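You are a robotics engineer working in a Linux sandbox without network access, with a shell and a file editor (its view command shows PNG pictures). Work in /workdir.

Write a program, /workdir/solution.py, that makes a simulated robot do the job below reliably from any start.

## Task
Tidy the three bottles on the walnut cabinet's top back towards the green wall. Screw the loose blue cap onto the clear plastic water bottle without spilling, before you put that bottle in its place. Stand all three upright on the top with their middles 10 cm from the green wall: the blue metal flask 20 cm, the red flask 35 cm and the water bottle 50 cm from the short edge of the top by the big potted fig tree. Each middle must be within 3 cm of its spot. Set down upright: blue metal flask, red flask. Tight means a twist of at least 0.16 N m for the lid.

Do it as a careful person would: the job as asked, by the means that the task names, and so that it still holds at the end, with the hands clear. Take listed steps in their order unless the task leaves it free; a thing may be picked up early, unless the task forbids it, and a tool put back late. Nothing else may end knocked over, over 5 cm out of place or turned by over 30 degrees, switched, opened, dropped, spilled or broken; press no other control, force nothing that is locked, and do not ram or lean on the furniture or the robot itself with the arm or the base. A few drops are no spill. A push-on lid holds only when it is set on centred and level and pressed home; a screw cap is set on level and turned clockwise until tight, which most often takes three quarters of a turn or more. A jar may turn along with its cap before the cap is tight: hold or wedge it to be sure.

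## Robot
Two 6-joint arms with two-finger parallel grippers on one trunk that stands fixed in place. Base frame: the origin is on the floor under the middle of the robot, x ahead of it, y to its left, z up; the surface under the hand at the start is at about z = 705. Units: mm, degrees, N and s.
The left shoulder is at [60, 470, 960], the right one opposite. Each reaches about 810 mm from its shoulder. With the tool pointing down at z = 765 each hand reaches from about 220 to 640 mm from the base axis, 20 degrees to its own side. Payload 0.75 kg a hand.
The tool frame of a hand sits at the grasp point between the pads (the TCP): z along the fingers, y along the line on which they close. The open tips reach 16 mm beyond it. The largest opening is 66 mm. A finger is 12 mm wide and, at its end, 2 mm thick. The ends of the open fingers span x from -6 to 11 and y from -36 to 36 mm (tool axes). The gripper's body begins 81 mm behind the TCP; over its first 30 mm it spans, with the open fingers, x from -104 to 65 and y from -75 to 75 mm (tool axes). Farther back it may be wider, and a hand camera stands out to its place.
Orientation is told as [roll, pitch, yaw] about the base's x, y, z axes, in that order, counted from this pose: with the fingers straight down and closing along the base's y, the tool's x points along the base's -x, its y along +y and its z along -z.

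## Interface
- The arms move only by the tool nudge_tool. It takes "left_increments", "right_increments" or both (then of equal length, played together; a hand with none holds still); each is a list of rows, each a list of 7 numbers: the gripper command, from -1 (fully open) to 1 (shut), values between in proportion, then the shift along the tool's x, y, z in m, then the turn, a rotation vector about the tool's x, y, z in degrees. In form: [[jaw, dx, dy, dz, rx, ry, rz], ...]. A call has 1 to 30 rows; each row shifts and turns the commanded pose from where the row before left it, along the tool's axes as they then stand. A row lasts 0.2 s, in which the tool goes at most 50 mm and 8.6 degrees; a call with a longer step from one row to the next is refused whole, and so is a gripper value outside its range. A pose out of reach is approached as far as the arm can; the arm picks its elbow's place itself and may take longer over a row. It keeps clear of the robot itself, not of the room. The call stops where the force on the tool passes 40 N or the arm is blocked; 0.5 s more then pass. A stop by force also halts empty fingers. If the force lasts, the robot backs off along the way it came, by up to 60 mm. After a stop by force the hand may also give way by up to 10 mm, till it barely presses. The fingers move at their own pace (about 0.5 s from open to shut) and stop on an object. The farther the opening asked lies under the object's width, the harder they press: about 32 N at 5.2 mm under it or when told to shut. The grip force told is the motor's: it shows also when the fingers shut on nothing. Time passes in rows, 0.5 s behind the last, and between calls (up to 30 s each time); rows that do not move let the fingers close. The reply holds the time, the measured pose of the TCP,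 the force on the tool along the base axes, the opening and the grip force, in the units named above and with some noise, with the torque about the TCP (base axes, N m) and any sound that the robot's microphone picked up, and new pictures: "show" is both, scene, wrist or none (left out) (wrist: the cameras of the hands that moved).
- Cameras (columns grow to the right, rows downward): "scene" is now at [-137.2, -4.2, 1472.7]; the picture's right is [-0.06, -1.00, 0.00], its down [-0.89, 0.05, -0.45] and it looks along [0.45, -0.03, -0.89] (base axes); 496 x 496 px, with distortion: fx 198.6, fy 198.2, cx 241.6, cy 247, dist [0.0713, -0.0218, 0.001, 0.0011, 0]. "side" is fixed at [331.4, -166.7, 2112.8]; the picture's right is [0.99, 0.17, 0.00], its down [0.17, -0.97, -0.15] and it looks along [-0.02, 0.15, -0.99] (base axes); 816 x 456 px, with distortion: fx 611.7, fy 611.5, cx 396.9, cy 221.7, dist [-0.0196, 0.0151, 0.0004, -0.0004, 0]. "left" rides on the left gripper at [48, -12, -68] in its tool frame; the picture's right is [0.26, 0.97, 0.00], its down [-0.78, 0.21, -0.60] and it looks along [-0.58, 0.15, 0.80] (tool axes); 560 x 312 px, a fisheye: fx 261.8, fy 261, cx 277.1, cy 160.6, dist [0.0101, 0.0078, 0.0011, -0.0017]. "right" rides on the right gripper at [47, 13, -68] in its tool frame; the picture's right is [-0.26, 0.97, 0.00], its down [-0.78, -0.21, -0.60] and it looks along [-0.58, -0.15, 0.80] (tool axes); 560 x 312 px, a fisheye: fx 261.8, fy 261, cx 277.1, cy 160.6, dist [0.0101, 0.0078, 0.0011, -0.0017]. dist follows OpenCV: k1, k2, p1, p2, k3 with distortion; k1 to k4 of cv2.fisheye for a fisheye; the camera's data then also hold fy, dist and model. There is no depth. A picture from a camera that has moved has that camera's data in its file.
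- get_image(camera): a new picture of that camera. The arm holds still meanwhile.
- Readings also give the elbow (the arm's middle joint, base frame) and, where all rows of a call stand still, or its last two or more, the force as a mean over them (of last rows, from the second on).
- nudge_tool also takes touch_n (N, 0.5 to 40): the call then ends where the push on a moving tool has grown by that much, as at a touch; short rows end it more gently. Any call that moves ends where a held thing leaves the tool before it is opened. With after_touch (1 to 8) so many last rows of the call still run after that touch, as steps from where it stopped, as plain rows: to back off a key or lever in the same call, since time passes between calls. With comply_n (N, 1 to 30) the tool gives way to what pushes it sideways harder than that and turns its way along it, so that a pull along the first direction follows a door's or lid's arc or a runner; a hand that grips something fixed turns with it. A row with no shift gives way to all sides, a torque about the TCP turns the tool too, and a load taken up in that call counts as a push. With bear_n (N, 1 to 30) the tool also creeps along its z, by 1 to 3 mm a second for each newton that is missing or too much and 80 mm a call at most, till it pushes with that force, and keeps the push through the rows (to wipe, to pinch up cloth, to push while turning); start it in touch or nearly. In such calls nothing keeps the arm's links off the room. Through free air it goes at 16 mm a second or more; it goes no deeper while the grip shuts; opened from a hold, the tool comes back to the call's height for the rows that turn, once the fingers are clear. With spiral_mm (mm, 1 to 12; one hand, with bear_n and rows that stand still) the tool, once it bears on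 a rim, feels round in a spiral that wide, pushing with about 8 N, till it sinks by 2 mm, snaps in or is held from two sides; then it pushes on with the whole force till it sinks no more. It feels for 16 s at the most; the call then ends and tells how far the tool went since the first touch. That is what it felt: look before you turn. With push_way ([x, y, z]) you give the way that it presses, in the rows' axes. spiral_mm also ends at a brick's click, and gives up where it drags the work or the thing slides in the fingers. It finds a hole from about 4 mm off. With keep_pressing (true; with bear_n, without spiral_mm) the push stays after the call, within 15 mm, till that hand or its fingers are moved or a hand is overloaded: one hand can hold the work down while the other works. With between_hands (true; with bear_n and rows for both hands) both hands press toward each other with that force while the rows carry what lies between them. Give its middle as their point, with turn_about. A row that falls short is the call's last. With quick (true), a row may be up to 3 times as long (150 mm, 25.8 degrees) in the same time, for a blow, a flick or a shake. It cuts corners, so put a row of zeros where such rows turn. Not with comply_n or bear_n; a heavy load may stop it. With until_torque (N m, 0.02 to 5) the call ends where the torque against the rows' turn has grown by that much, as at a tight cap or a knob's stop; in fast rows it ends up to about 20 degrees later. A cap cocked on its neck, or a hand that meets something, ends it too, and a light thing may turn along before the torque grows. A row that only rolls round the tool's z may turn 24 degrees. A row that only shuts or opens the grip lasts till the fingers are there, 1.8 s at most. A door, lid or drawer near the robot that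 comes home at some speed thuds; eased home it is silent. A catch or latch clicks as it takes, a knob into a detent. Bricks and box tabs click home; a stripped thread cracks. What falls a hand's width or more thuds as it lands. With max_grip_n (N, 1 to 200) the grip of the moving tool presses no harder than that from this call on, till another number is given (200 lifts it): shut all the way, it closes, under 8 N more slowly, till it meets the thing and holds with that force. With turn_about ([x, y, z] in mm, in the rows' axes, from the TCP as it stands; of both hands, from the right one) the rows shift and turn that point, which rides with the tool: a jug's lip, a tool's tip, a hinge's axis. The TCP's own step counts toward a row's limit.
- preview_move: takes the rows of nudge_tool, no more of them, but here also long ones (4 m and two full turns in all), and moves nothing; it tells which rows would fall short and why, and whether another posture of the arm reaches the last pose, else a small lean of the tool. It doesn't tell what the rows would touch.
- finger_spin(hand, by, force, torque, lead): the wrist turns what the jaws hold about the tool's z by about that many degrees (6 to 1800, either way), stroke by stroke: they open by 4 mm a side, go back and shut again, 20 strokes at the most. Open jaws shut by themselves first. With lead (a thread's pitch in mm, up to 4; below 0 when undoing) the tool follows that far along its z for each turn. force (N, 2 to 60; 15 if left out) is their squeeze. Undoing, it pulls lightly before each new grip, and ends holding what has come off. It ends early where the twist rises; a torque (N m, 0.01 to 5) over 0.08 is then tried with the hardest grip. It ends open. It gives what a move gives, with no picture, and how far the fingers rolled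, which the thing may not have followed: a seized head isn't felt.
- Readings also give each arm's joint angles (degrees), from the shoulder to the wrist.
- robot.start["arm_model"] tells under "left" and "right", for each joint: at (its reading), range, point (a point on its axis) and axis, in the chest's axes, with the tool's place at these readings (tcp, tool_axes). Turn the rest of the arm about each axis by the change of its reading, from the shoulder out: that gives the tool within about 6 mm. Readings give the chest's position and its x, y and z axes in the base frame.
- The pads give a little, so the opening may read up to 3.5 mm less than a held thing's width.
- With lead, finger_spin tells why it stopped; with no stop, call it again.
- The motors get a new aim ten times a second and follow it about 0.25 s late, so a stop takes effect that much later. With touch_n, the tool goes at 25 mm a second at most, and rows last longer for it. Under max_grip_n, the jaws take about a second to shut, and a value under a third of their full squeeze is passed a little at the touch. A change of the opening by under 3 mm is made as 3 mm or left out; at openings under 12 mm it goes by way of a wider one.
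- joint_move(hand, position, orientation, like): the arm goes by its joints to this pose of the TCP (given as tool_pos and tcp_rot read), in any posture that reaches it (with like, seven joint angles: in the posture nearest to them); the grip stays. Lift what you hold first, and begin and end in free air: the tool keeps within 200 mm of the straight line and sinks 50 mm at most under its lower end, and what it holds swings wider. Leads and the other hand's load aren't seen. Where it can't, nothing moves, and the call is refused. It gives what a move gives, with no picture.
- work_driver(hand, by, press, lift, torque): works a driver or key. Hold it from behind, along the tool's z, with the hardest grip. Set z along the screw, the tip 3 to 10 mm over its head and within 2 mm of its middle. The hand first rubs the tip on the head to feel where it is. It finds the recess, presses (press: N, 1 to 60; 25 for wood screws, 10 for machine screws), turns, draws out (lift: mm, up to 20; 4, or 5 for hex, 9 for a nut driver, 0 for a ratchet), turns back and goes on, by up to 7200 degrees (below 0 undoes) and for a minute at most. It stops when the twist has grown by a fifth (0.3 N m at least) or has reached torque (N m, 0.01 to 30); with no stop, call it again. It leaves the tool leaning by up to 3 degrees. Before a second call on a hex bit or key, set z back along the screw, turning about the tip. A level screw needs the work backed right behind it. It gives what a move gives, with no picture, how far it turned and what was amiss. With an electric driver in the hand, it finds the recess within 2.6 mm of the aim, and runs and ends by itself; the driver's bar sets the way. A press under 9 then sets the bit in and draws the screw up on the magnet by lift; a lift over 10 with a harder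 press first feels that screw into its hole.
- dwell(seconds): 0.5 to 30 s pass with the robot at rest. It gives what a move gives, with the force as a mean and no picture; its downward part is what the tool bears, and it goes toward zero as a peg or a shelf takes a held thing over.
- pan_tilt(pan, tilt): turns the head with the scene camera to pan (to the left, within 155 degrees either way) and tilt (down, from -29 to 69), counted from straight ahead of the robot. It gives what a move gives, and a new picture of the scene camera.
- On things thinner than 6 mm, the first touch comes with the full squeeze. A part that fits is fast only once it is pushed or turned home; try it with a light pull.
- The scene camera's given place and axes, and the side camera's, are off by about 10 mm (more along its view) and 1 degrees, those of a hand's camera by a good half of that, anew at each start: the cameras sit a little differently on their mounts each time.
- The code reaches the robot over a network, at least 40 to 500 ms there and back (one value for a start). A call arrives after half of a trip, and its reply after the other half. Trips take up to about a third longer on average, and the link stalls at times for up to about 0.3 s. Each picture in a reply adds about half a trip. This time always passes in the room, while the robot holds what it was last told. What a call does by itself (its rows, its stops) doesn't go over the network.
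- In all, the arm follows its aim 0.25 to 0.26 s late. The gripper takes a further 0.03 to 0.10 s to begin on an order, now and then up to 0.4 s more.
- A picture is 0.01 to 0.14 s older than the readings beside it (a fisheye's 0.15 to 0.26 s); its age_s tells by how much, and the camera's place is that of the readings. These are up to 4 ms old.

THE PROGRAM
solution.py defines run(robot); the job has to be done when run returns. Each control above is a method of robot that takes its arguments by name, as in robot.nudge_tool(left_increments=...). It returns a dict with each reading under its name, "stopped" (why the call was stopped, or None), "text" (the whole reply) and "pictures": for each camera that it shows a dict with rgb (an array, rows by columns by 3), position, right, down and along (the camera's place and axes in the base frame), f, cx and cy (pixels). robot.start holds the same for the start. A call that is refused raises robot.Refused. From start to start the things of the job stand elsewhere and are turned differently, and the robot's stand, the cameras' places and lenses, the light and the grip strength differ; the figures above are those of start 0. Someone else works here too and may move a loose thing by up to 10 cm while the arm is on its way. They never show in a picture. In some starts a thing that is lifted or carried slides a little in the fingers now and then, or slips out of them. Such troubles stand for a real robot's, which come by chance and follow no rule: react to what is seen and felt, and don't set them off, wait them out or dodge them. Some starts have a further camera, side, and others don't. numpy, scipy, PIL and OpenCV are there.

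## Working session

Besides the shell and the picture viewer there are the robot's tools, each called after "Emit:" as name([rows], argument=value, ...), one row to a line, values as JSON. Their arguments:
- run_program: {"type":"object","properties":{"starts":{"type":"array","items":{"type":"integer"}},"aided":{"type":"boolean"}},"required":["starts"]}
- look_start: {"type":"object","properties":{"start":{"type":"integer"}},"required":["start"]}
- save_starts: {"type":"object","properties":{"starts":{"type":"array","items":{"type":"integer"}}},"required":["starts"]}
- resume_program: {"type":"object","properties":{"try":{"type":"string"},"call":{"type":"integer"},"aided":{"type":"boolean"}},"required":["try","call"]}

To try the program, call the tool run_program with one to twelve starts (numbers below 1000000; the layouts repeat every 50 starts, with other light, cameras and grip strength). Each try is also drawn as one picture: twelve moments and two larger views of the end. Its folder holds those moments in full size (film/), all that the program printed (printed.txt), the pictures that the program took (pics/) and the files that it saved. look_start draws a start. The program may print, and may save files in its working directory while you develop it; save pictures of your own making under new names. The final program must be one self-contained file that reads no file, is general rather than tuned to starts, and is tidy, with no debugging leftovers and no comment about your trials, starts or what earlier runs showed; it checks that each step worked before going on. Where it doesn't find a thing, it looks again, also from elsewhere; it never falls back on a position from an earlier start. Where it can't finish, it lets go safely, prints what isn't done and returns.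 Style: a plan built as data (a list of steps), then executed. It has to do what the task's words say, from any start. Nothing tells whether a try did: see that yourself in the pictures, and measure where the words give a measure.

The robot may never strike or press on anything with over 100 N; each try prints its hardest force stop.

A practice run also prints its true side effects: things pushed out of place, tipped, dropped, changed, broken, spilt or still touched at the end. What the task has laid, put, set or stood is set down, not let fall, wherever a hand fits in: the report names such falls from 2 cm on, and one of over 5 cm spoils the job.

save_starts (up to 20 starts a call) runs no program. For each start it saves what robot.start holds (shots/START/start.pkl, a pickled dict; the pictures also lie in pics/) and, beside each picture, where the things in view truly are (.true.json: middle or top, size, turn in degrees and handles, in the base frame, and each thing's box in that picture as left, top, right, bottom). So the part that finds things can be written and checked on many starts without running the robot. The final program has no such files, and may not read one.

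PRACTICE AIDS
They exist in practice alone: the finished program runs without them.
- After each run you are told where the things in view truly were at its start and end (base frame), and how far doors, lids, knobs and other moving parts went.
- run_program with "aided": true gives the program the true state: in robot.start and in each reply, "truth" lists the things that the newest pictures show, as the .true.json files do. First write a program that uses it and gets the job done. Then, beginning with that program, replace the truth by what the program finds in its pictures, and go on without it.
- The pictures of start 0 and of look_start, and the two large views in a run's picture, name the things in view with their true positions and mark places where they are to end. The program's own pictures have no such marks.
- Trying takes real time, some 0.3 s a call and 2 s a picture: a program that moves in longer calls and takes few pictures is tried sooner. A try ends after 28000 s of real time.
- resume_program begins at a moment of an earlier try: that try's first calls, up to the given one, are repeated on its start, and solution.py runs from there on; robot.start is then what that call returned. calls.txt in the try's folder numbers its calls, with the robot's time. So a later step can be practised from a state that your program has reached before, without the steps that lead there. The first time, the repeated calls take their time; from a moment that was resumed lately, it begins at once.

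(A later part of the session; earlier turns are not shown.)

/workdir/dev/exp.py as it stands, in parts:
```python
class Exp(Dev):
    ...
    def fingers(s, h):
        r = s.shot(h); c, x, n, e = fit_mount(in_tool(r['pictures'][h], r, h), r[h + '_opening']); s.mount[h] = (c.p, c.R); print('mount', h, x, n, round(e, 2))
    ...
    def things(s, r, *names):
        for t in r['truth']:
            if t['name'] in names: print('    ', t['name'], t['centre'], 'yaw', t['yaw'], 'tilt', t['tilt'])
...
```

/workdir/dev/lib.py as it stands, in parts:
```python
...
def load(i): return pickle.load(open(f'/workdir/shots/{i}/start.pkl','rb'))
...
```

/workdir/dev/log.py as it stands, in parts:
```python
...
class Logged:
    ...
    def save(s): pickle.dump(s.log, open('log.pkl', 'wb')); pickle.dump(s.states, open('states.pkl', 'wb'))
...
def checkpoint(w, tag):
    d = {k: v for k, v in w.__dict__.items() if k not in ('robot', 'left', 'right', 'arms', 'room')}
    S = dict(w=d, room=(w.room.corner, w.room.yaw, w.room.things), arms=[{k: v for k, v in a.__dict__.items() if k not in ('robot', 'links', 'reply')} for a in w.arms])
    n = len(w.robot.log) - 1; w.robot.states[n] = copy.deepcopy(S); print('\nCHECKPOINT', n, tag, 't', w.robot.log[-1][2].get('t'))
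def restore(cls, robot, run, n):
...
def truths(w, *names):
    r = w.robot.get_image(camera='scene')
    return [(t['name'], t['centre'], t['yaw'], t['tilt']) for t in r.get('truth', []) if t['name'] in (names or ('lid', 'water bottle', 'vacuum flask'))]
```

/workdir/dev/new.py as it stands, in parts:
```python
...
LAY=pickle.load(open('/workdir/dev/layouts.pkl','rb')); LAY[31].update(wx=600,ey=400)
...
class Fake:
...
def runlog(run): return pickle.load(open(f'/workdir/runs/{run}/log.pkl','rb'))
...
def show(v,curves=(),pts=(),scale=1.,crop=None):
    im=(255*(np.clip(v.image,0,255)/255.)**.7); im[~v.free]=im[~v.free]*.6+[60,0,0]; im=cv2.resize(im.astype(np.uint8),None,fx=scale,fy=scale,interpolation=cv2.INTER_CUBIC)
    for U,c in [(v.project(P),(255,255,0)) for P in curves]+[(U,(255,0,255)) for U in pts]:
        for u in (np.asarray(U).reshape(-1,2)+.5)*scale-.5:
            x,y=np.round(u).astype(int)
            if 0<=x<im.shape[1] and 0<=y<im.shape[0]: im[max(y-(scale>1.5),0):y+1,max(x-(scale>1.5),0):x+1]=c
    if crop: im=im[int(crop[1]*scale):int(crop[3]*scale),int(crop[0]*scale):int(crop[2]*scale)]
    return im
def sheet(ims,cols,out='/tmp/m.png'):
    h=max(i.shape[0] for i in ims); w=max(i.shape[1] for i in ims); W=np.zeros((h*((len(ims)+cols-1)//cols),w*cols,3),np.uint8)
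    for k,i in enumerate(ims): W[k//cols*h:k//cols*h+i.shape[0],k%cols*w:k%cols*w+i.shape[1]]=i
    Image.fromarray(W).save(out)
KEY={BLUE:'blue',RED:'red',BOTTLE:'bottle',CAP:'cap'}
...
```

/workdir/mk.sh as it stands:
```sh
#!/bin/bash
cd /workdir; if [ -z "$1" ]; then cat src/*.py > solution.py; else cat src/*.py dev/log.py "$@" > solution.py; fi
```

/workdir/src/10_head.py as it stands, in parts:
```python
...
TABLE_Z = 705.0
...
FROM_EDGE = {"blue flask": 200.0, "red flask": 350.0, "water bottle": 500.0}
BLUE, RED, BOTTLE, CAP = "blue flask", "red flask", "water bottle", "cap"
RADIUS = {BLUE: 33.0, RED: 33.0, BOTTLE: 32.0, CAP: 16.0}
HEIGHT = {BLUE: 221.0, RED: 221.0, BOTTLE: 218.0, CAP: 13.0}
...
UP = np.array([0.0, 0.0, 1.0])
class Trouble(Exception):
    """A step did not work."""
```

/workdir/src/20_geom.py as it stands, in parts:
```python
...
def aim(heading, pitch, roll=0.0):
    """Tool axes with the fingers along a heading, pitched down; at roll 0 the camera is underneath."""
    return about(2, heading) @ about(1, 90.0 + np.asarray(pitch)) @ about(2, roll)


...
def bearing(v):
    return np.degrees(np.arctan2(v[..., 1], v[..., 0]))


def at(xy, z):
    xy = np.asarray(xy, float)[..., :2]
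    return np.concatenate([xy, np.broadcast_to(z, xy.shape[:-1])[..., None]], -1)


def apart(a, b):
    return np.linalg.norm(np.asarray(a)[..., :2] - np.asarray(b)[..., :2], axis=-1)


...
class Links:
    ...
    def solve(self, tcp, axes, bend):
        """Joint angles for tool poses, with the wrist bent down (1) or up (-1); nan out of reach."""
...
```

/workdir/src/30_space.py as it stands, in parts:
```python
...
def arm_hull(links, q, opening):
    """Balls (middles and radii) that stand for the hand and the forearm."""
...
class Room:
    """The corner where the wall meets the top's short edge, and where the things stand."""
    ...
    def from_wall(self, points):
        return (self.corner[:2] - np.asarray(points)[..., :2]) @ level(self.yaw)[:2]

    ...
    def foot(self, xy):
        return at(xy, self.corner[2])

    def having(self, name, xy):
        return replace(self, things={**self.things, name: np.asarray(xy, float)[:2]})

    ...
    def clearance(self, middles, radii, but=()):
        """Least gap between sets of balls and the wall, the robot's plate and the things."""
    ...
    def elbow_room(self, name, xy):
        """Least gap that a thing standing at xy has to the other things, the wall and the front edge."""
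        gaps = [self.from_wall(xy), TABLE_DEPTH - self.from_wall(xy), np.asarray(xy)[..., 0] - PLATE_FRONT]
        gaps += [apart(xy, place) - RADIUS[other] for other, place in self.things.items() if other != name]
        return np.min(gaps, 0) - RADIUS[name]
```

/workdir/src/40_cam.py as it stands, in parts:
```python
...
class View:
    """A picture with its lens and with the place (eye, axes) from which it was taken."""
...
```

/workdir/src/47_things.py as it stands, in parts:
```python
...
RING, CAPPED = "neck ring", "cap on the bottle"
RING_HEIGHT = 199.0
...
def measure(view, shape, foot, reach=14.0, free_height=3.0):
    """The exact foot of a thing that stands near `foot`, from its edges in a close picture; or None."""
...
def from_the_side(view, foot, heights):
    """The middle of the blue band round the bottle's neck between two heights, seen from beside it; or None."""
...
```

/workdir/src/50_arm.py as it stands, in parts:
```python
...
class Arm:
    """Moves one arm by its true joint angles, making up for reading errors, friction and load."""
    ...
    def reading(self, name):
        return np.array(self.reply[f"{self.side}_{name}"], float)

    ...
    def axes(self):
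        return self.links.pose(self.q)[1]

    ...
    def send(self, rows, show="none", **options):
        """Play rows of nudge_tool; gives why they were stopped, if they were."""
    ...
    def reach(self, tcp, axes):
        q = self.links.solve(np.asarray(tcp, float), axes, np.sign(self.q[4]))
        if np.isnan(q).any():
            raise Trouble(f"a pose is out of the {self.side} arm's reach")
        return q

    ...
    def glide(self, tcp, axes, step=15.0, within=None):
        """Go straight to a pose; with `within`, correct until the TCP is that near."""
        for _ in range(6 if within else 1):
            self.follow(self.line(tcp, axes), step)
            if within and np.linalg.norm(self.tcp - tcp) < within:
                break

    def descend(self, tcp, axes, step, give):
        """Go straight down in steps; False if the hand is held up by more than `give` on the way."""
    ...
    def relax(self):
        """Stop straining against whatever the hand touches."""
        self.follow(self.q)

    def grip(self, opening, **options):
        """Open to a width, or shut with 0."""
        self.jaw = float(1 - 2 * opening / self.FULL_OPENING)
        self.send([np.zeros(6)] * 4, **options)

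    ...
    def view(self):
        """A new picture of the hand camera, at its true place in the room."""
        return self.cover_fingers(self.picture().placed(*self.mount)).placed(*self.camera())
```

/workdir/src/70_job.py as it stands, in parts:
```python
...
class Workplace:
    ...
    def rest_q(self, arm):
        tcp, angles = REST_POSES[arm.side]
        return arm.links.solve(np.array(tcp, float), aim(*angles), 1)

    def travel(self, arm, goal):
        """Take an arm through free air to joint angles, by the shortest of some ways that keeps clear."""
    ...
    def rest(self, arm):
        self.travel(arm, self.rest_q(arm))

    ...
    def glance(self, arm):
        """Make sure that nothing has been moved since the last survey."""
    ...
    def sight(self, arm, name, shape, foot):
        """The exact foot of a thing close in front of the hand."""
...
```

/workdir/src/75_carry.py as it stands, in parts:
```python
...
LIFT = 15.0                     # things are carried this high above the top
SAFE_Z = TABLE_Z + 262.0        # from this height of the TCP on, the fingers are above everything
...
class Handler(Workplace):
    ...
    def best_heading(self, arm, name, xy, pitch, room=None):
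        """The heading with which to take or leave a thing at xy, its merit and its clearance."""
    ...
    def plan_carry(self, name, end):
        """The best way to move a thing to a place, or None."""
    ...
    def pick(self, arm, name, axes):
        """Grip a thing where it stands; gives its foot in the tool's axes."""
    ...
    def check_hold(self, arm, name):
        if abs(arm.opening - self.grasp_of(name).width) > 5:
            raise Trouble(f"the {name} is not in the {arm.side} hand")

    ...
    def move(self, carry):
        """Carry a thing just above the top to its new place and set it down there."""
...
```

```bash
cd /workdir; cat > src/78_room.py <<'E'
# ---------------------------------------------------------------- making room

HOLD_Z, HOLD_PITCH = TABLE_Z + 158.0, 3.0       # the left hand holds the bottle's shoulder from the side
ABOVE_HOLD_Z = TABLE_Z + 310.0


@dataclass
class Station:
    """A place to cap the bottle, the left hand's heading and balls there, and what has to move first."""
    xy: np.ndarray
    heading: float
    hand: tuple
    to_move: list
    cost: float


class Arranger(Handler):
    """Decides what goes where."""

    def cap_gap(self, xy, bottle, hand):
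        """Clearance for taking the cap at xy from above, while the left hand holds the bottle."""
        return self.best_heading(self.right, CAP, xy, 90, replace(self.room.having(BOTTLE, bottle), hand=hand))[2]

    def stations(self):
        """Places where the bottle can be held and capped, those that take the fewest moves first."""
        room, left, right = self.room, self.left.links, self.right.links
        bare, now = replace(room, things={}), room.things[BOTTLE]
        spots = np.vstack([now, room.spots(20)])
        moved = apart(spots, now) > 0
        down = aim(bearing(room.foot(spots) - right.shoulder), 90)
        usable = right.within(right.solve(at(spots, SAFE_Z + 15), down, 1)) & (apart(spots, right.shoulder) < 550 + 15 * ~moved)
        usable &= (bare.elbow_room(BOTTLE, spots) > 20 + 10 * moved) & (room.from_wall(spots) > 130 + 10 * moved)
        for name, distance in ((BLUE, 110), (RED, 110), (BOTTLE, 55)):
            usable &= apart(spots, room.goal(name)) > distance + 10 * moved
        stations = []
        for xy, to_move in zip(spots[usable], moved[usable]):
            swing = np.arange(-40.0, 41, 4)
            headings = bearing(room.foot(xy) - left.shoulder) + swing
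            q = left.solve(np.array([[at(xy, HOLD_Z)], [at(xy, ABOVE_HOLD_Z)]]), aim(headings, HOLD_PITCH), -1)
            within = left.within(q).all(0) & (np.abs(q[..., 3]) < 70).all(0)
            middles, radii = arm_hull(left, np.nan_to_num(q[0]), Arm.FULL_OPENING)
            needed = 24 if to_move else 15
            gaps = np.array([bare.having(name, room.things[name]).clearance(middles, radii) for name in (BLUE, RED)])
            gaps = np.minimum(gaps, [[apart(xy, room.things[name]) - 70] for name in (BLUE, RED)])
            free = bare.clearance(middles, radii)
            least = np.minimum(np.where(gaps < needed, 40, gaps).min(0), free).clip(max=40)
            costs = np.where(within & (free > needed), (gaps < needed).sum(0) - least / 60 + np.abs(swing) / 200, np.inf)
            k = costs.argmin()
            if np.isfinite(costs[k]):
                names = [name for name, gap in zip((BLUE, RED), gaps[:, k]) if gap < needed] + [BOTTLE] * int(to_move)
                cost = costs[k] + 0.8 * to_move + apart(xy, now) / 800
                stations.append(Station(xy, headings[k], (middles[k], radii), names, cost))
        stations = sorted(stations, key=lambda station: station.cost)[:60]
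        for station in stations:
            gap = self.cap_gap(room.things[CAP], station.xy, station.hand)
            if gap < (20 if station.to_move else 12):
                station.to_move.insert(0, CAP)
                station.cost += 0.8
            station.cost -= np.clip(gap, 20, 35) / 100
        return sorted(stations, key=lambda station: station.cost)

    def plan_parking(self, name, suits):
        """A move of a thing to a near place that suits and is out of the way of the row; or None."""
        room = self.room
        spots = room.spots(20)
        spots = spots[(room.elbow_room(name, spots) > 32) & suits(spots)]
        cost = apart(spots, room.things[name]) - 2 * room.elbow_room(name, spots).clip(max=70)
        for other in FROM_EDGE:
            distance = apart(spots, room.goal(other))
            cost += 1000 * (distance < 65) if other == name else 3 * np.maximum(130 - distance, 0)
        carries = (self.plan_carry(name, spot) for spot in spots[np.argsort(cost)][:40:2])
        return next(filter(None, carries), None)

    def plan_clearing(self, name, station):
        """A move that brings the bottle to a station or takes another thing out of its way; or None."""
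        if name == BOTTLE:
            return self.plan_carry(name, station.xy) if self.room.elbow_room(name, station.xy) > 20 else None

        def suits(spots):
            if name == CAP:
                return np.array([self.cap_gap(spot, station.xy, station.hand) > 28 for spot in spots], bool)
            middles, radii = station.hand
            low = middles[:, 2] - radii < TABLE_Z + HEIGHT[name] + 35
            gaps = (cdist(spots, middles[low, :2]) - radii[low]).min(1) - RADIUS[name]
            return (gaps > 35) & (apart(spots, station.xy) > 115) & (apart(spots, self.room.things[CAP]) > 150)

        return self.plan_parking(name, suits)

    def next_for_capping(self):
        """The best station and the next move towards it; no move if all is ready."""
        for station in self.stations()[:24]:
            carries = (self.plan_clearing(name, station) for name in station.to_move)
            carry = next(filter(None, carries), None)
            if carry or not station.to_move:
                print('DEV station', station.xy, round(station.heading), station.to_move, round(station.cost, 2))
                return station, carry
        raise Trouble("there is no room to hold the bottle for capping")

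    def make_room(self):
        """Move things until the bottle can be held and capped; gives the station."""
        for _ in range(6):
            station, carry = self.next_for_capping()
            if not carry:
                return station
            self.move(carry)
        raise Trouble("there is no room to hold the bottle for capping")

    def next_for_placing(self, name):
        """The move of a thing to its spot, or else of another thing that is in its way."""
        room, goal = self.room, self.room.goal(name)
        carry = self.plan_carry(name, goal) if room.elbow_room(name, goal) > 15 else None
        ends = np.array([room.things[name], goal])
        others = sorted(set(room.things) - {name}, key=lambda other: apart(ends, room.things[other]).min())
        carries = (self.plan_parking(other, lambda spots: cdist(spots, ends).min(1) > 150) for other in others)
        carry = carry or next(filter(None, carries), None)
        if not carry:
            raise Trouble(f"there is no way to bring the {name} to its spot")
        return carry


E
cat > dev/plansim.py <<'E'
exec(open('/workdir/dev/new.py').read())
import time, io, contextlib, sys
def mk(i,cls=Arranger):
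    l=LAY[i]; w=cls(Fake(load(0))); w.room=Room(np.array([l['wx'],l['ey'],705.]),0,{n:np.array(l[k],float)[:2] for n,k in KEY.items()})
    for a in w.arms: a.read_q=w.rest_q(a)
    return w
def sim(w):
    out=[]
    def mv(c): out.append('%s>%s(%s%d)'%(KEY[c.name],c.feet[-1,:2].round().astype(int).tolist(),c.arm.side[0],round(np.degrees(np.arcsin(-c.axes[0][2,2]))))); w.room.things[c.name]=c.feet[-1,:2]
    w.move=mv
    try:
        st=w.make_room(); out.append('CAP h%d g%d c%d'%(st.heading,w.room.clearance(*st.hand,but=[BOTTLE]),w.cap_gap(w.room.things[CAP],st.xy,st.hand))); w.loose.remove(CAP); del w.room.things[CAP]
        for n in (BLUE,RED,BOTTLE):
            for k in range(4):
                c=w.next_for_placing(n)
                if c.name==n: out.append(KEY[n]+'(%s%d)'%(c.arm.side[0],round(np.degrees(np.arcsin(-c.axes[0][2,2]))))); w.room.things[n]=c.feet[-1,:2]; break
                mv(c)
    except Trouble as e: out.append('TROUBLE '+str(e))
    return ' '.join(out)
if __name__=='__main__':
  for i in map(int,sys.argv[1:]) if sys.argv[1:] else range(40):
    t=time.time()
    with contextlib.redirect_stdout(io.StringIO()): o=sim(mk(i))
    print(i,'%.0fs'%(time.time()-t),o,flush=True)
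E
python3 dev/plansim.py
```

```text
0 3s red>[320, 250](l58) bottle>[400, -110](r90) CAP h-55 g46 c32 blue(l58) red(l58) bottle(r62)
1 1s CAP h-94 g19 c32 blue(l58) red(l58) bottle(r62)
2 4s cap>[320, -160](r62) CAP h-40 g17 c33 blue(l58) red(l58) bottle(r62)
3 2s bottle>[400, -40](r90) CAP h-44 g36 c29 blue(l58) red(l58) bottle(r62)
4 2s red>[450, 80](l58) CAP h-74 g36 c35 blue(l58) red(r58) bottle(r62)
5 6s cap>[400, -330](r75) bottle>[400, -170](r90) CAP h-46 g40 c34 blue(l58) red(r58) bottle(r62)
6 6s cap>[320, -280](r62) bottle>[380, -140](r90) CAP h-54 g42 c36 blue(l58) red(r58) bottle(r90)
7 2s red>[490, 90](l58) CAP h-56 g45 c34 blue(l58) red(l58) bottle(r62)
8 2s bottle>[440, -120](r90) CAP h-65 g40 c38 blue(l58) red(l58) bottle(r90)
9 5s cap>[320, -180](r75) bottle>[440, -100](r90) CAP h-84 g35 c31 blue(l58) red(l58) bottle(r62)
10 2s red>[450, 40](l58) CAP h-72 g37 c20 blue(l58) red(r58) bottle(r62)
11 4s cap>[350, -230](r62) CAP h-40 g15 c30 blue(l50) red(l58) bottle(r62)
12 5s cap>[320, -350](r62) bottle>[360, -210](r90) CAP h-62 g42 c39 blue(l58) red(r58) bottle(r62)
13 2s red>[450, 70](l58) CAP h-61 g41 c33 blue(l58) red(l58) bottle(r62)
14 4s cap>[350, -300](r62) CAP h-46 g24 c33 blue(l58) red(r58) bottle(r62)
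15 2s red>[500, 230](l58) CAP h-79 g39 c18 blue(l58) red(l58) bottle(r62)
16 6s cap>[290, -350](r62) bottle>[350, -190](r90) CAP h-62 g34 c33 blue(l58) red(r58) bottle(r90)
17 5s cap>[340, -200](r90) bottle>[360, -60](r75) CAP h-60 g40 c34 blue(l58) red(l58) bottle(r62)
18 6s cap>[300, -240](r75) bottle>[400, -100](r90) CAP h-47 g42 c35 blue(l58) red(l58) bottle(r90)
19 2s red>[450, 40](r58) CAP h-64 g40 c16 blue(l58) red(r58) bottle(r62)
20 5s cap>[390, -310](r75) bottle>[350, -190](r90) CAP h-66 g41 c31 blue(l58) red(l58) bottle(r62)
21 3s red>[440, 160](l58) bottle>[340, 0](r90) CAP h-71 g38 c30 blue(l58) red(l58) bottle(r62)
22 6s cap>[320, -200](r62) red>[360, 180](r44) CAP h-55 g38 c33 blue(l58) red(l58) bottle(r90)
23 5s cap>[480, -260](r75) bottle>[340, -180](r90) CAP h-66 g31 c39 blue(l58) red(l58) bottle(r62)
24 63s bottle>[360, -160](r90) bottle>[360, -180](r90) bottle>[360, -160](r90) bottle>[360, -180](r90) bottle>[360, -160](r90) bottle>[360, -180](r90) TROUBLE there is no room to hold the bottle for capping
25 2s red>[430, 160](l58) CAP h-46 g45 c38 blue(l58) red(l58) bottle(r62)
26 7s cap>[320, -340](r75) bottle>[360, -180](r90) CAP h-61 g38 c41 blue(l58) red(r58) bottle(r90)
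27 6s cap>[320, -280](r62) red>[320, 220](l58) CAP h-62 g53 c33 blue(l58) red(l58) bottle(r90)
28 2s bottle>[400, -140](r90) CAP h-80 g40 c37 blue(l58) red(r58) bottle(r90)
29 2s red>[420, 40](r58) CAP h-56 g28 c12 blue(l58) red(r58) bottle(r90)
30 4s red>[460, -320](r58) bottle>[380, -140](r90) CAP h-54 g42 c34 blue(l58) red(r58) bottle(r90)
31 2s bottle>[440, -130](r90) CAP h-41 g40 c27 blue(l58) red(r58) bottle(r62)
32 19s red>[420, 70](l58) bottle>[360, -130](r90) cap>[320, -270](r62) CAP h-63 g39 c35 blue(l58) red(r58) bottle(r62)
33 3s red>[460, 40](l58) bottle>[320, 0](r90) CAP h-85 g44 c33 blue(l58) red(l58) bottle(r62)
34 5s cap>[390, -300](r90) bottle>[350, -180](r90) CAP h-65 g40 c30 blue(l58) red(r58) bottle(r62)
35 4s cap>[350, -260](r62) CAP h-65 g20 c31 blue(l58) red(r58) bottle(r62)
36 2s red>[490, 90](l58) bottle>[390, -30](r75) CAP h-56 g39 c47 blue(l58) red(l58) bottle(r62)
37 2s red>[380, 180](r44) bottle>[380, -40](r90) CAP h-53 g39 c35 red>[340, 100](r44) blue(l58) red(l58) bottle(r90)
38 4s cap>[300, -230](r75) CAP h-40 g15 c28 blue(l58) red(r58) bottle(r62)
39 3s red>[480, -230](r58) bottle>[400, -50](r90) CAP h-48 g40 c32 blue(l58) red(r50) bottle(r62)
```

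```bash
cd /workdir; cat > src/80_cap.py <<'E'
# ---------------------------------------------------------------- capping

NECK_TOP = 213.0            # heights above the bottle's foot: of its mouth,
CAP_HEIGHT_WHEN_SET = 206.5     # and of the cap's lower rim when it rests on the thread
THREAD_PITCH = 4.0


class Capper(Arranger):
    """Screws the cap on with the right hand while the left one holds the bottle."""

    def take_hold(self, station):
        """Grip the bottle's shoulder from the side."""
        left, axes, foot = self.left, aim(station.heading, HOLD_PITCH), self.room.foot(station.xy)
        self.rest(self.right)
        left.grip(Arm.FULL_OPENING)
        self.travel(left, left.links.solve(at(foot, ABOVE_HOLD_Z), axes, -1))
        self.glance(left)
        left.glide(at(foot, HOLD_Z + 75), axes, within=3)
        foot = from_the_side(left.view(), foot, (RING_HEIGHT - 9, RING_HEIGHT + 9))
        print('DEV side foot #%d' % len(self.robot.log), foot, station.xy)
        if foot is None:
            raise Trouble("the bottle is not in front of the left hand")
        if not left.descend(at(foot, HOLD_Z), axes, 15, 6):
            raise Trouble("the fingers did not get round the bottle")
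        left.glide(at(foot, HOLD_Z), axes, 5, within=1.2)
        left.grip(0)
        print('DEV hold', left.opening, left.tcp - at(foot, HOLD_Z), left.reading('force'))
        left.relax()
        self.room.things[BOTTLE] = foot[:2]
        if not 25 < left.opening < 63:
            raise Trouble("the bottle is not in the left hand")

    def over_neck(self):
        """Tool axes for the right hand above the bottle, with its wrist wound back."""
        return aim(bearing(self.room.foot(self.room.things[BOTTLE]) - self.right.links.shoulder), 90, -150)

    def find_neck(self):
        """The bottle's foot as the right hand measures it from just above."""
        right, axes, foot = self.right, self.over_neck(), self.room.foot(self.room.things[BOTTLE])
        self.travel(right, right.reach(at(foot, SAFE_Z + 15), axes))
        foot = self.sight(right, BOTTLE, RING, foot)
        right.glide(foot + (NECK_TOP + 28) * UP, axes, 8, within=1.5)
        foot = self.sight(right, BOTTLE, RING, foot)
        right.glide(at(foot, SAFE_Z + 15), axes)
        return foot

    def cap_in_hand(self, held):
        """The cap's foot in the right tool's axes, as the camera sees it between the fingers."""
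        right = self.right
        self.check_hold(right, CAP)
        foot = measure(right.view(), CAP, right.tcp + right.axes @ held, reach=6)
        if foot is None:
            raise Trouble("the cap does not sit well in the right hand")
        print('DEV in hand #%d' % len(self.robot.log), held, right.axes.T @ (foot - right.tcp))
        return right.axes.T @ (foot - right.tcp)

    def fetch_cap(self):
        """Take the cap from above and lift it clear; gives its foot in the tool's axes."""
        right = self.right
        heading, _, gap = self.best_heading(right, CAP, self.room.things[CAP], 90)
        if gap < 5:
            raise Trouble("there is no room to take the cap")
        held = self.pick(right, CAP, aim(heading, 90))
        right.glide(right.tcp + LIFT * UP, right.axes, 5)
        self.cap_in_hand(held)
        right.glide(at(right.tcp, SAFE_Z + 15), right.axes, 25)
        return held


E
cat > dev/x3.py <<'E'
def run(robot):
    robot = Logged(robot)
    try:
        w = restore(Capper, robot, '014_start0', 48)
        st = w.make_room(); checkpoint(w, 'room'); print(truths(w))
        w.take_hold(st); checkpoint(w, 'hold'); print(truths(w))
        foot = w.find_neck(); w.foot = foot; checkpoint(w, 'neck')
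        held = w.fetch_cap(); print(truths(w))
        r = w.right; axes = w.over_neck()
        w.travel(r, r.reach(at(foot, SAFE_Z + 15), axes))
        w.held = w.cap_in_hand(held); print(truths(w), r.tcp); checkpoint(w, 'over')
    finally:
        robot.save()
E
./mk.sh dev/x3.py
```

```text
(no output)
```

Emit:
resume_program(try="014_start0", call=48, aided=true)

```text
start 0: the program crashed; ended at 193 s after 65 calls; force stops 1, the hardest at 40 N; side effects: water bottle is still touched; picture: runs/015_start0/film.png
truly, at the start (base frame, mm): vacuum flask middle [388.0, 123.0, 806.0], turned 4.0 degrees; narrow walnut top top [410.0, 69.0, 705.0], turned -90.0 degrees; vacuum flask middle [342.0, -34.0, 806.0], turned 63.0 degrees; water bottle middle [340.0, -124.0, 811.0], turned -90.0 degrees; flask cap middle [388.0, 123.0, 906.0], turned 4.0 degrees; flask cap middle [342.0, -34.0, 906.0], turned 63.0 degrees; lid middle [300.0, -222.0, 711.0], turned -90.0 degrees; dark cloth middle [404.0, -503.0, 721.0], its own corners [[384.0, -483.0, 706.0], [333.0, -540.0, 721.0], [461.0, -610.0, 706.0], [463.0, -463.0, 706.0]], 37% lying open
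truly, at the end (base frame, mm): vacuum flask middle [388.0, 123.0, 806.0], turned 4.0 degrees; narrow walnut top top [410.0, 69.0, 705.0], turned -90.0 degrees; vacuum flask middle [453.0, -23.0, 806.0], turned 106.0 degrees; water bottle middle [344.0, -114.0, 815.0], turned -89.0 degrees; flask cap middle [453.0, -23.0, 906.0], turned 106.0 degrees; lid middle [300.0, -222.0, 711.0], turned -90.0 degrees; flask cap middle [388.0, 123.0, 906.0], turned 4.0 degrees; dark cloth middle [404.0, -503.0, 721.0], its own corners [[384.0, -483.0, 706.0], [333.0, -540.0, 721.0], [461.0, -610.0, 706.0], [463.0, -463.0, 706.0]], 37% lying open
 -0.9]
DEV   down [356.9 -50.3 900.1] [0.5 0.3 0.6] [-4.6  7.3 -3.2]
DEV   down [355.9 -46.7 895. ] [-0.5 -0.6 -0.1] [ 5.4 -9.1  1.2]
DEV   down [354.3 -43.4 889.3] [-1.   0.6  0. ] [-6.  10.  -2.9]
DEV   down [352.8 -40.1 883.6] [ 0.6 -0.9  2.2] [ 1.9 -1.9  0.3]
DEV grip 61.4 [ 0.5 -1.   2.2]
DEV lifted [ 1.  -0.5 17.2] 61.4 [[ 0.  -0.1  0.3 -0.6  0.   0. ]
 [ 0.1  0.1  0.3  0.   0.7 -0. ]]
DEV leg [ 2.5 -0.6 21.2] 62.5 [ 1.8 -2.4 -0.1]
DEV leg [ 1.3 -1.2 20.9] 62.5 [ 6.3 -9.5  2.1]
DEV leg [ 2.8 -0.6 21. ] 62.5 [ 3.6 -7.3  2.6]
DEV   down [476.8 -10.4 901.4] [ 3.  -2.   4.7] [  8.3 -10.6   4.9]
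DEV plan water bottle left pitch 62 headings -64 -61 gap 55 via [ 357.5 -102.1] to [367. -87.]
DEV station [367. -87.] -57 ['water bottle'] -0.1
DEV glance blue flask 0.39 0.39 4; DEV glance red flask 0.77 0.74 11; DEV glance water bottle 1.66 1.66 0; DEV glance cap 0.91 0.92 4; DEV measure neck ring 0.77 62 77 [0.47, 0.66, 0.78]; DEV sight #98 water bottle [ 350.4 -125.3  703.7]
DEV measure neck ring 0.76 55 61 [0.31, 0.35, 0.62]; DEV sight #106 water bottle [ 350.  -124.3  702.5]
DEV   down [ 349.  -122.2  941.8] [ 0.1  0.2 -3. ] [-0.8  2.4 -3.7]
DEV   down [ 348.9 -121.9  931.9] [ 0.   0.6 -2.7] [-3.6  6.8 -4.3]
DEV   down [ 348.7 -121.7  922. ] [ 0.8 -0.7  3.4] [-4.8  9.9 -4.1]
DEV   down [ 348.6 -121.4  912.2] [-0.2  1.2 -1.6] [-6.4 12.4 -5.6]
DEV   down [ 348.6 -121.4  912.2] [ 0.5 -0.4  3.5] [ 5.4 -9.4  1.7]
DEV grip 25.2 [-0.1 -0.8  3.5]
DEV lifted [ 0.3 -1.3 14.8] 25.2 [[ 0.   0.  -0.2  0.   0.   0. ]
 [ 0.   0.   0.   0.   0.5  0. ]]
Traceback (most recent call last):
  File "solution.py", line 1348, in run
    st = w.make_room(); checkpoint(w, 'room'); print(truths(w))
  File "solution.py", line 1233, in make_room
    self.move(carry)
    ~~~~~~~~~^^^^^^^
  File "solution.py", line 1118, in move
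    arm.follow(arm.reach(tcps[leg] + LIFT * UP, carry.axes[leg]), 12)
    ~~~~~~~~~~^^^^^^^^^^^^^^^^^^^^^^^^^^^^^^^^^^^^^^^^^^^^^^^^^^^^^^^
  File "solution.py", line 667, in follow
    raise Trouble(f"the {self.side} arm was stopped: {stopped}")
<run_path>.Trouble: the left arm was stopped: stopped in row 4 (left hand): the force on the tool passed its limit at 40 N (the readings are from after the stop); the commanded pose is now the measured one
```

```bash
cd /workdir; cut -c1-250 runs/015_start0/printed.txt | head -30; python3 - <<'E'
exec(open('/workdir/dev/new.py').read())
L=runlog('015_start0')
for n in range(104,len(L)):
    nm,k,r=L[n]
    if 'left_force' in r: print(n,r['t'],len(k.get('left_increments',[])),r['left_tool_pos'],r['left_tcp_rot'],r['left_force'],r['left_moment'],r['left_opening'],r['left_joint angles'],(r['stopped'] or '')[:30])
print(L[-1][2]['text'])
E
```

```text
DEV plan red flask left pitch 58 headings -68 -26 gap 32 via [466.7  -6.6] to [466.7  -6.6]
DEV station [367. -87.] -57 ['red flask', 'water bottle'] 0.9
DEV glance blue flask 0.12 0.14 49; DEV glance red flask 1.18 1.15 0; DEV glance water bottle 1.63 1.63 0; DEV glance cap 1.47 1.44 6; DEV measure red flask 0.8 78 92 [0.31, 0.45, 0.31]; DEV sight #56 red flask [349.4 -32.  706.6]
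DEV measure red flask 0.31 46 46 [0.3, 0.27, 0.26]; DEV sight #64 red flask [349.4 -31.4 707.1]
DEV   down [356.3 -49.7 947.4] [ 1.5 -0.5 -0.6] [ 5.6 -9.4  0.2]
DEV   down [356.5 -49.8 937.9] [0.3 0.6 0.8] [ 0.1 -0.9 -2.7]
DEV   down [356.6 -49.9 928.5] [-0.3 -0.   0.1] [-3.4  3.5 -2.8]
DEV   down [356.7 -50.  919. ] [ 1.1  0.4 -0.2] [ 4.6 -7.6  1. ]
DEV   down [356.8 -50.2 909.5] [-0.1  0.9  0.9] [-1.   2.1 -0.9]
DEV   down [356.9 -50.3 900.1] [0.5 0.3 0.6] [-4.6  7.3 -3.2]
DEV   down [355.9 -46.7 895. ] [-0.5 -0.6 -0.1] [ 5.4 -9.1  1.2]
DEV   down [354.3 -43.4 889.3] [-1.   0.6  0. ] [-6.  10.  -2.9]
DEV   down [352.8 -40.1 883.6] [ 0.6 -0.9  2.2] [ 1.9 -1.9  0.3]
DEV grip 61.4 [ 0.5 -1.   2.2]
DEV lifted [ 1.  -0.5 17.2] 61.4 [[ 0.  -0.1  0.3 -0.6  0.   0. ]
 [ 0.1  0.1  0.3  0.   0.7 -0. ]]
DEV leg [ 2.5 -0.6 21.2] 62.5 [ 1.8 -2.4 -0.1]
DEV leg [ 1.3 -1.2 20.9] 62.5 [ 6.3 -9.5  2.1]
DEV leg [ 2.8 -0.6 21. ] 62.5 [ 3.6 -7.3  2.6]
DEV   down [476.8 -10.4 901.4] [ 3.  -2.   4.7] [  8.3 -10.6   4.9]
DEV plan water bottle left pitch 62 headings -64 -61 gap 55 via [ 357.5 -102.1] to [367. -87.]
DEV station [367. -87.] -57 ['water bottle'] -0.1
DEV glance blue flask 0.39 0.39 4; DEV glance red flask 0.77 0.74 11; DEV glance water bottle 1.66 1.66 0; DEV glance cap 0.91 0.92 4; DEV measure neck ring 0.77 62 77 [0.47, 0.66, 0.78]; DEV sight #98 water bottle [ 350.4 -125.3  703.7]
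DEV measure neck ring 0.76 55 61 [0.31, 0.35, 0.62]; DEV sight #106 water bottle [ 350.  -124.3  702.5]
DEV   down [ 349.  -122.2  941.8] [ 0.1  0.2 -3. ] [-0.8  2.4 -3.7]
DEV   down [ 348.9 -121.9  931.9] [ 0.   0.6 -2.7] [-3.6  6.8 -4.3]
DEV   down [ 348.7 -121.7  922. ] [ 0.8 -0.7  3.4] [-4.8  9.9 -4.1]
DEV   down [ 348.6 -121.4  912.2] [-0.2  1.2 -1.6] [-6.4 12.4 -5.6]
DEV   down [ 348.6 -121.4  912.2] [ 0.5 -0.4  3.5] [ 5.4 -9.4  1.7]
DEV grip 25.2 [-0.1 -0.8  3.5]
104 179.4 4 [344.0, -121.5, 947.9] [-0.6, -27.0, -64.0] [4.1, -7.6, 1.0] [-0.19, 0.0, 0.0] 52.2 [64.2, 49.2, 0.0, 38.0, 0.6, 65.9, -0.1] 
105 180.2 1 [344.0, -121.4, 947.9] [-0.6, -27.0, -64.0] [3.9, -7.1, -1.3] [-0.19, 0.02, -0.02] 52.2 [64.2, 49.2, 0.0, 38.0, 0.5, 65.9, -0.1] 
106 181.8 5 [344.0, -120.9, 935.1] [-0.6, -26.7, -64.0] [-0.8, 2.4, -3.7] [-0.28, -0.14, 0.03] 52.2 [64.2, 49.1, 0.0, 40.5, 0.5, 63.7, -0.1] 
107 183.4 5 [343.8, -120.2, 925.5] [-0.5, -26.6, -64.0] [-3.6, 6.8, -4.3] [-0.4, -0.13, -0.02] 52.2 [64.2, 49.1, 0.0, 42.4, 0.5, 62.0, -0.1] 
108 185.0 5 [344.4, -121.2, 921.7] [-0.5, -27.0, -64.0] [-4.8, 9.9, -4.1] [-0.35, -0.19, 0.02] 52.2 [64.2, 49.0, 0.0, 43.3, 0.5, 60.7, -0.1] 
109 186.8 6 [343.3, -119.0, 906.9] [-0.5, -26.6, -64.0] [-6.4, 12.4, -5.6] [-0.32, -0.21, -0.01] 52.2 [64.2, 49.0, 0.0, 46.0, 0.5, 58.4, -0.1] 
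110 188.1 4 [344.0, -120.7, 911.9] [-0.6, -27.0, -63.9] [5.4, -9.4, 1.7] [0.43, 0.21, -0.02] 52.2 [64.2, 49.0, 0.0, 45.2, 0.6, 58.9, -0.1] 
111 189.7 4 [343.4, -121.0, 911.9] [-0.5, -27.1, -64.1] [-3.8, 8.9, 0.3] [-0.49, -0.11, -0.02] 25.2 [64.3, 48.9, 0.0, 45.4, 0.5, 58.6, -0.1] 
112 191.7 7 [344.4, -123.4, 926.7] [-0.5, -27.2, -64.1] [-7.7, 17.6, -8.6] [-0.19, 0.01, -0.02] 25.2 [64.3, 49.5, 0.0, 41.5, 0.5, 61.8, -0.1] 
113 192.9 7 [347.7, -112.2, 915.8] [-0.7, -26.1, -63.3] [-12.8, 25.6, -7.7] [-0.39, -0.08, -0.01] 25.2 [63.5, 47.8, 0.0, 46.5, 0.7, 59.6, -0.2] stopped in row 4 (left hand): 
t: 192.9
left_tool_pos: [347.7, -112.2, 915.8]
left_tcp_rot: [-0.7, -26.1, -63.3]
left_force: [-12.8, 25.6, -7.7]
left_moment: [-0.39, -0.08, -0.01]
left_opening: 25.2
left_finger_force: 32.3
left_joint angles: [63.5, 47.8, 0.0, 46.5, 0.7, 59.6, -0.2]
left_elbow: [176.9, 234.9, 1116.9]
right_tool_pos: [232.8, -438.8, 1089.9]
right_tcp_rot: [-0.2, -7.3, 61.2]
right_force: [-1.6, 0.2, 0.5]
right_moment: [0.0, 0.0, 0.02]
right_opening: 65.9
right_finger_force: 0.0
right_joint angles: [3.3, -37.4, 0.0, 117.1, 6.1, 96.2, -57.0]
right_elbow: [-75.0, -477.9, 1234.2]
left joints allow a turn about the tool's z of: [170.0, -170.0]
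chest position: [0.1, 0.0, 960.0]
chest axes: [[1.0, 0.0, 0.0], [0.0, 1.0, 0.0], [0.0, 0.0, 1.0]]
head pan, tilt: [0.0, 48.0]
stops so far: 1, the hardest at 40 N
stopped in row 4 (left hand): the force on the tool passed its limit at 40 N (the readings are from after the stop); the commanded pose is now the measured one
```

View /workdir/runs/015_start0/film.png

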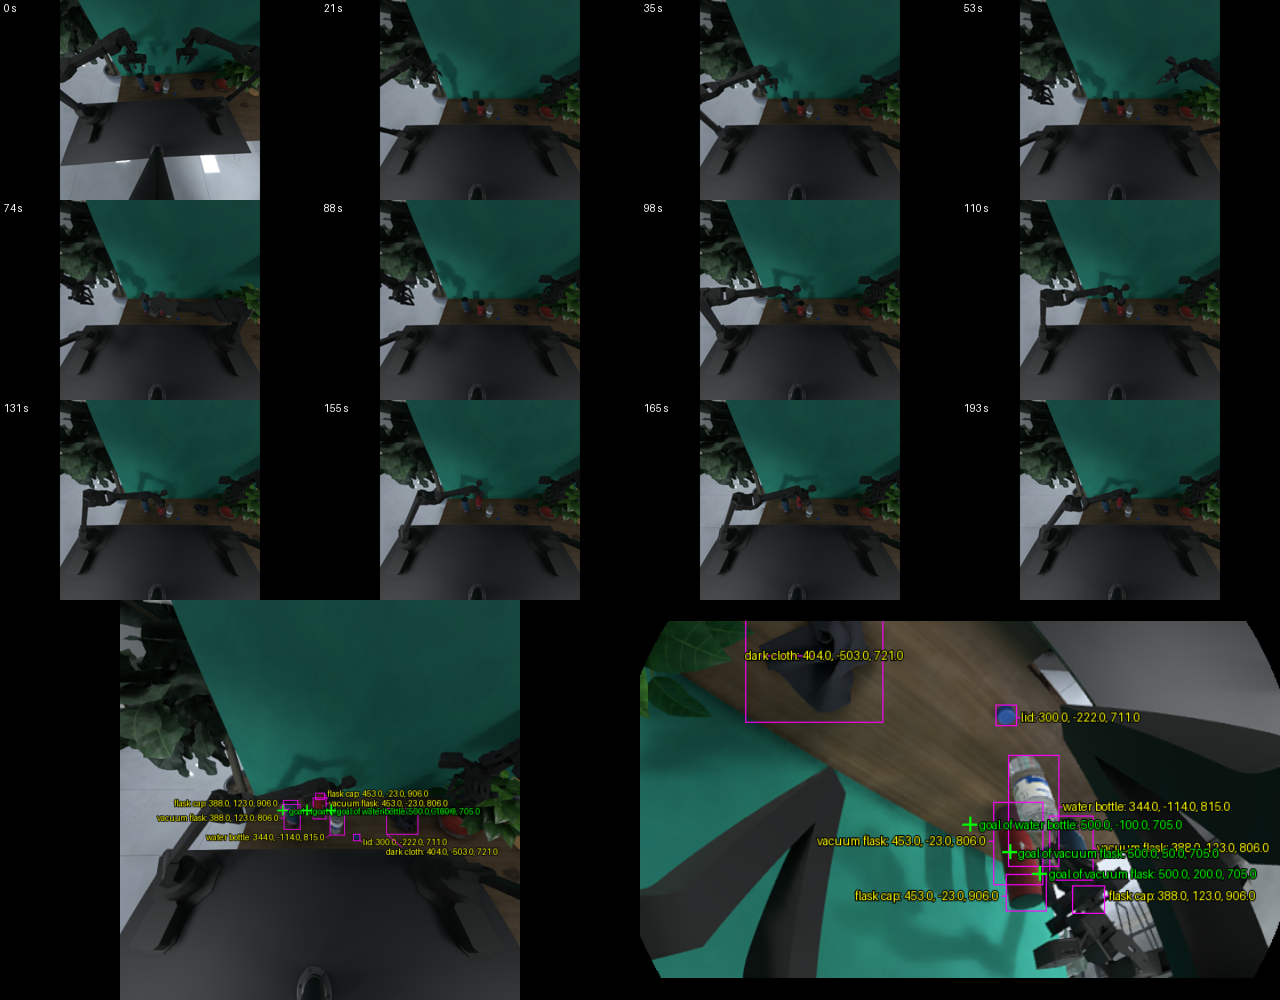

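```bash
cd /workdir; cat > dev/x4.py <<'E'
def run(robot):
    robot = Logged(robot)
    try:
        w = restore(Capper, robot, '014_start0', 48)
        old = w.check_hold
        def ch(arm, name):
            arm.send([np.zeros(6)], 'wrist'); r = arm.reply
            print('   HOLD #%d' % (len(robot.log) - 1), r['t'], arm.tcp, arm.opening, [(t['centre'], t['tilt']) for t in r['truth'] if t['name'] == 'vacuum flask' and apart(t['centre'], arm.tcp) < 50]); old(arm, name)
        w.check_hold = ch
        w.move(w.next_for_capping()[1]); print(truths(w))
    finally:
        robot.save()
E
./mk.sh dev/x4.py
```

```text
(no output)
```

Emit:
resume_program(try="014_start0", call=48, aided=true)

```text
start 0: the program ran to its end; ended at 158 s after 45 calls; force stops 0; side effects: none; picture: runs/016_start0/film.png
truly, at the start (base frame, mm): vacuum flask middle [388.0, 123.0, 806.0], turned 4.0 degrees; narrow walnut top top [410.0, 69.0, 705.0], turned -90.0 degrees; vacuum flask middle [342.0, -34.0, 806.0], turned 63.0 degrees; water bottle middle [340.0, -124.0, 811.0], turned -90.0 degrees; flask cap middle [388.0, 123.0, 906.0], turned 4.0 degrees; flask cap middle [342.0, -34.0, 906.0], turned 63.0 degrees; lid middle [300.0, -222.0, 711.0], turned -90.0 degrees; dark cloth middle [404.0, -503.0, 721.0], its own corners [[384.0, -483.0, 706.0], [333.0, -540.0, 721.0], [461.0, -610.0, 706.0], [463.0, -463.0, 706.0]], 37% lying open
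truly, at the end (base frame, mm): vacuum flask middle [388.0, 123.0, 806.0], turned 4.0 degrees; narrow walnut top top [410.0, 69.0, 705.0], turned -90.0 degrees; vacuum flask middle [463.0, -8.0, 806.0], turned 105.0 degrees; water bottle middle [340.0, -124.0, 811.0], turned -90.0 degrees; flask cap middle [463.0, -8.0, 906.0], turned 105.0 degrees; flask cap middle [388.0, 123.0, 906.0], turned 4.0 degrees; lid middle [300.0, -222.0, 711.0], turned -90.0 degrees; dark cloth middle [404.0, -503.0, 721.0], its own corners [[384.0, -483.0, 706.0], [333.0, -540.0, 721.0], [461.0, -610.0, 706.0], [463.0, -463.0, 706.0]], 37% lying open
DEV plan red flask left pitch 58 headings -68 -26 gap 32 via [466.7  -6.6] to [466.7  -6.6]
DEV station [367. -87.] -57 ['red flask', 'water bottle'] 0.9
DEV glance blue flask 0.13 0.16 22; DEV glance red flask 1.19 1.14 4; DEV glance water bottle 1.63 1.63 0; DEV glance cap 1.43 1.46 6; DEV measure red flask 0.79 82 92 [0.32, 0.47, 0.32]; DEV sight #56 red flask [349.7 -32.4 706.5]
DEV measure red flask 0.3 42 42 [0.48, 0.43, 0.43]; DEV sight #64 red flask [349.4 -31.6 706.7]
DEV   down [357.5 -51.2 948.9] [ 0.8 -0.4  0.4] [ 1.  -1.4 -1.3]
DEV   down [357.4 -51.  939.1] [0.  0.5 0.6] [-3.5  4.4 -4.6]
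DEV   down [357.3 -50.9 929.3] [ 0.3 -0.1  0.3] [ 1.5 -2.  -0.7]
DEV   down [357.2 -50.8 919.5] [0.9 0.7 0.2] [ 1.3 -2.6 -1.6]
DEV   down [357.1 -50.7 909.6] [-0.5  0.7  0.4] [ 1.9 -5.1  0.2]
DEV   down [357.  -50.5 899.8] [ 0.4 -0.2  0.9] [-0.1  1.3 -2.5]
DEV   down [355.9 -47.3 894.9] [0.5 0.6 1.4] [ 1.  -0.4 -1.4]
DEV   down [354.4 -43.8 889.1] [ 0.1 -0.3  0.5] [ 2.7 -4.   0.5]
DEV   down [352.9 -40.3 883.3] [ 0.9 -1.8  1.1] [ 4.1 -5.4 -0.5]
DEV grip 61.0 [ 0.8 -1.7  1.1]
   HOLD #74 130.9 [353.7 -42.1 884.5] 61.0 [([342.0, -34.0, 806.0], 0)]
DEV lifted [ 0.4 -1.2 16.6] 61.0 [[ 0.   0.1 -0.  -0.8  0.   0. ]
 [ 0.   0.1  0.   0.   0.9  0. ]]
   HOLD #77 134.8 [354.6 -44.2 901.2] 61.0 [([343.0, -37.0, 823.0], 0)]
DEV leg [ 2.1  1.1 19.2] 61.0 [ 0.9 -0.2 -1.7]
   HOLD #79 138.2 [437.4 -24.2 903.7] 61.0 [([424.0, -18.0, 826.0], 1)]
DEV leg [ 2.3  0.6 15.9] 61.0 [ 7.4 -9.9 -2.3]
   HOLD #81 141.2 [477.9 -13.7 900.3] 61.0 [([463.0, -10.0, 822.0], 1)]
DEV leg [ 1.4  0.8 16.4] 61.0 [ 3.  -4.5 -2.4]
   HOLD #84 144.9 [475.8  -9.8 900.3] 61.0 [([459.0, -8.0, 822.0], 1)]
DEV   down [475.8  -9.8 895.5] [ 1.2 -0.4 -1.5] [-2.8  4.3 -5.9]
DEV   down [475.8  -9.8 890.6] [-0.1  0.8 -1.4] [-2.7  2.4 -5.7]
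DEV   down [475.8  -9.8 885.8] [ 1.4 -0.2  1.9] [-8.7 12.1 -5.6]
DEV   down [475.8  -9.8 880.9] [ 2.  -2.4  3.8] [ 3.9 -4.3 -3.4]
[('vacuum flask', [388.0, 123.0, 806.0], 4.0, 0), ('vacuum flask', [463.0, -8.0, 806.0], 105.0, 0), ('water bottle', [340.0, -124.0, 811.0], -90.0, 0), ('lid', [300.0, -222.0, 711.0], -90.0, 0)]
```

```bash
cd /workdir; python3 - <<'E'
exec(open('/workdir/dev/new.py').read())
L=runlog('016_start0'); ims=[]
for n in (74,77,79,84):
    v=View(L[n][2]['pictures']['left']); ims.append(show(v,scale=.8))
L=runlog('015_start0')
for n in (97,105):
    v=View(L[n][2]['pictures']['left']); ims.append(show(v,scale=.8))
sheet(ims,3)
E
```

```text
(no output)
```

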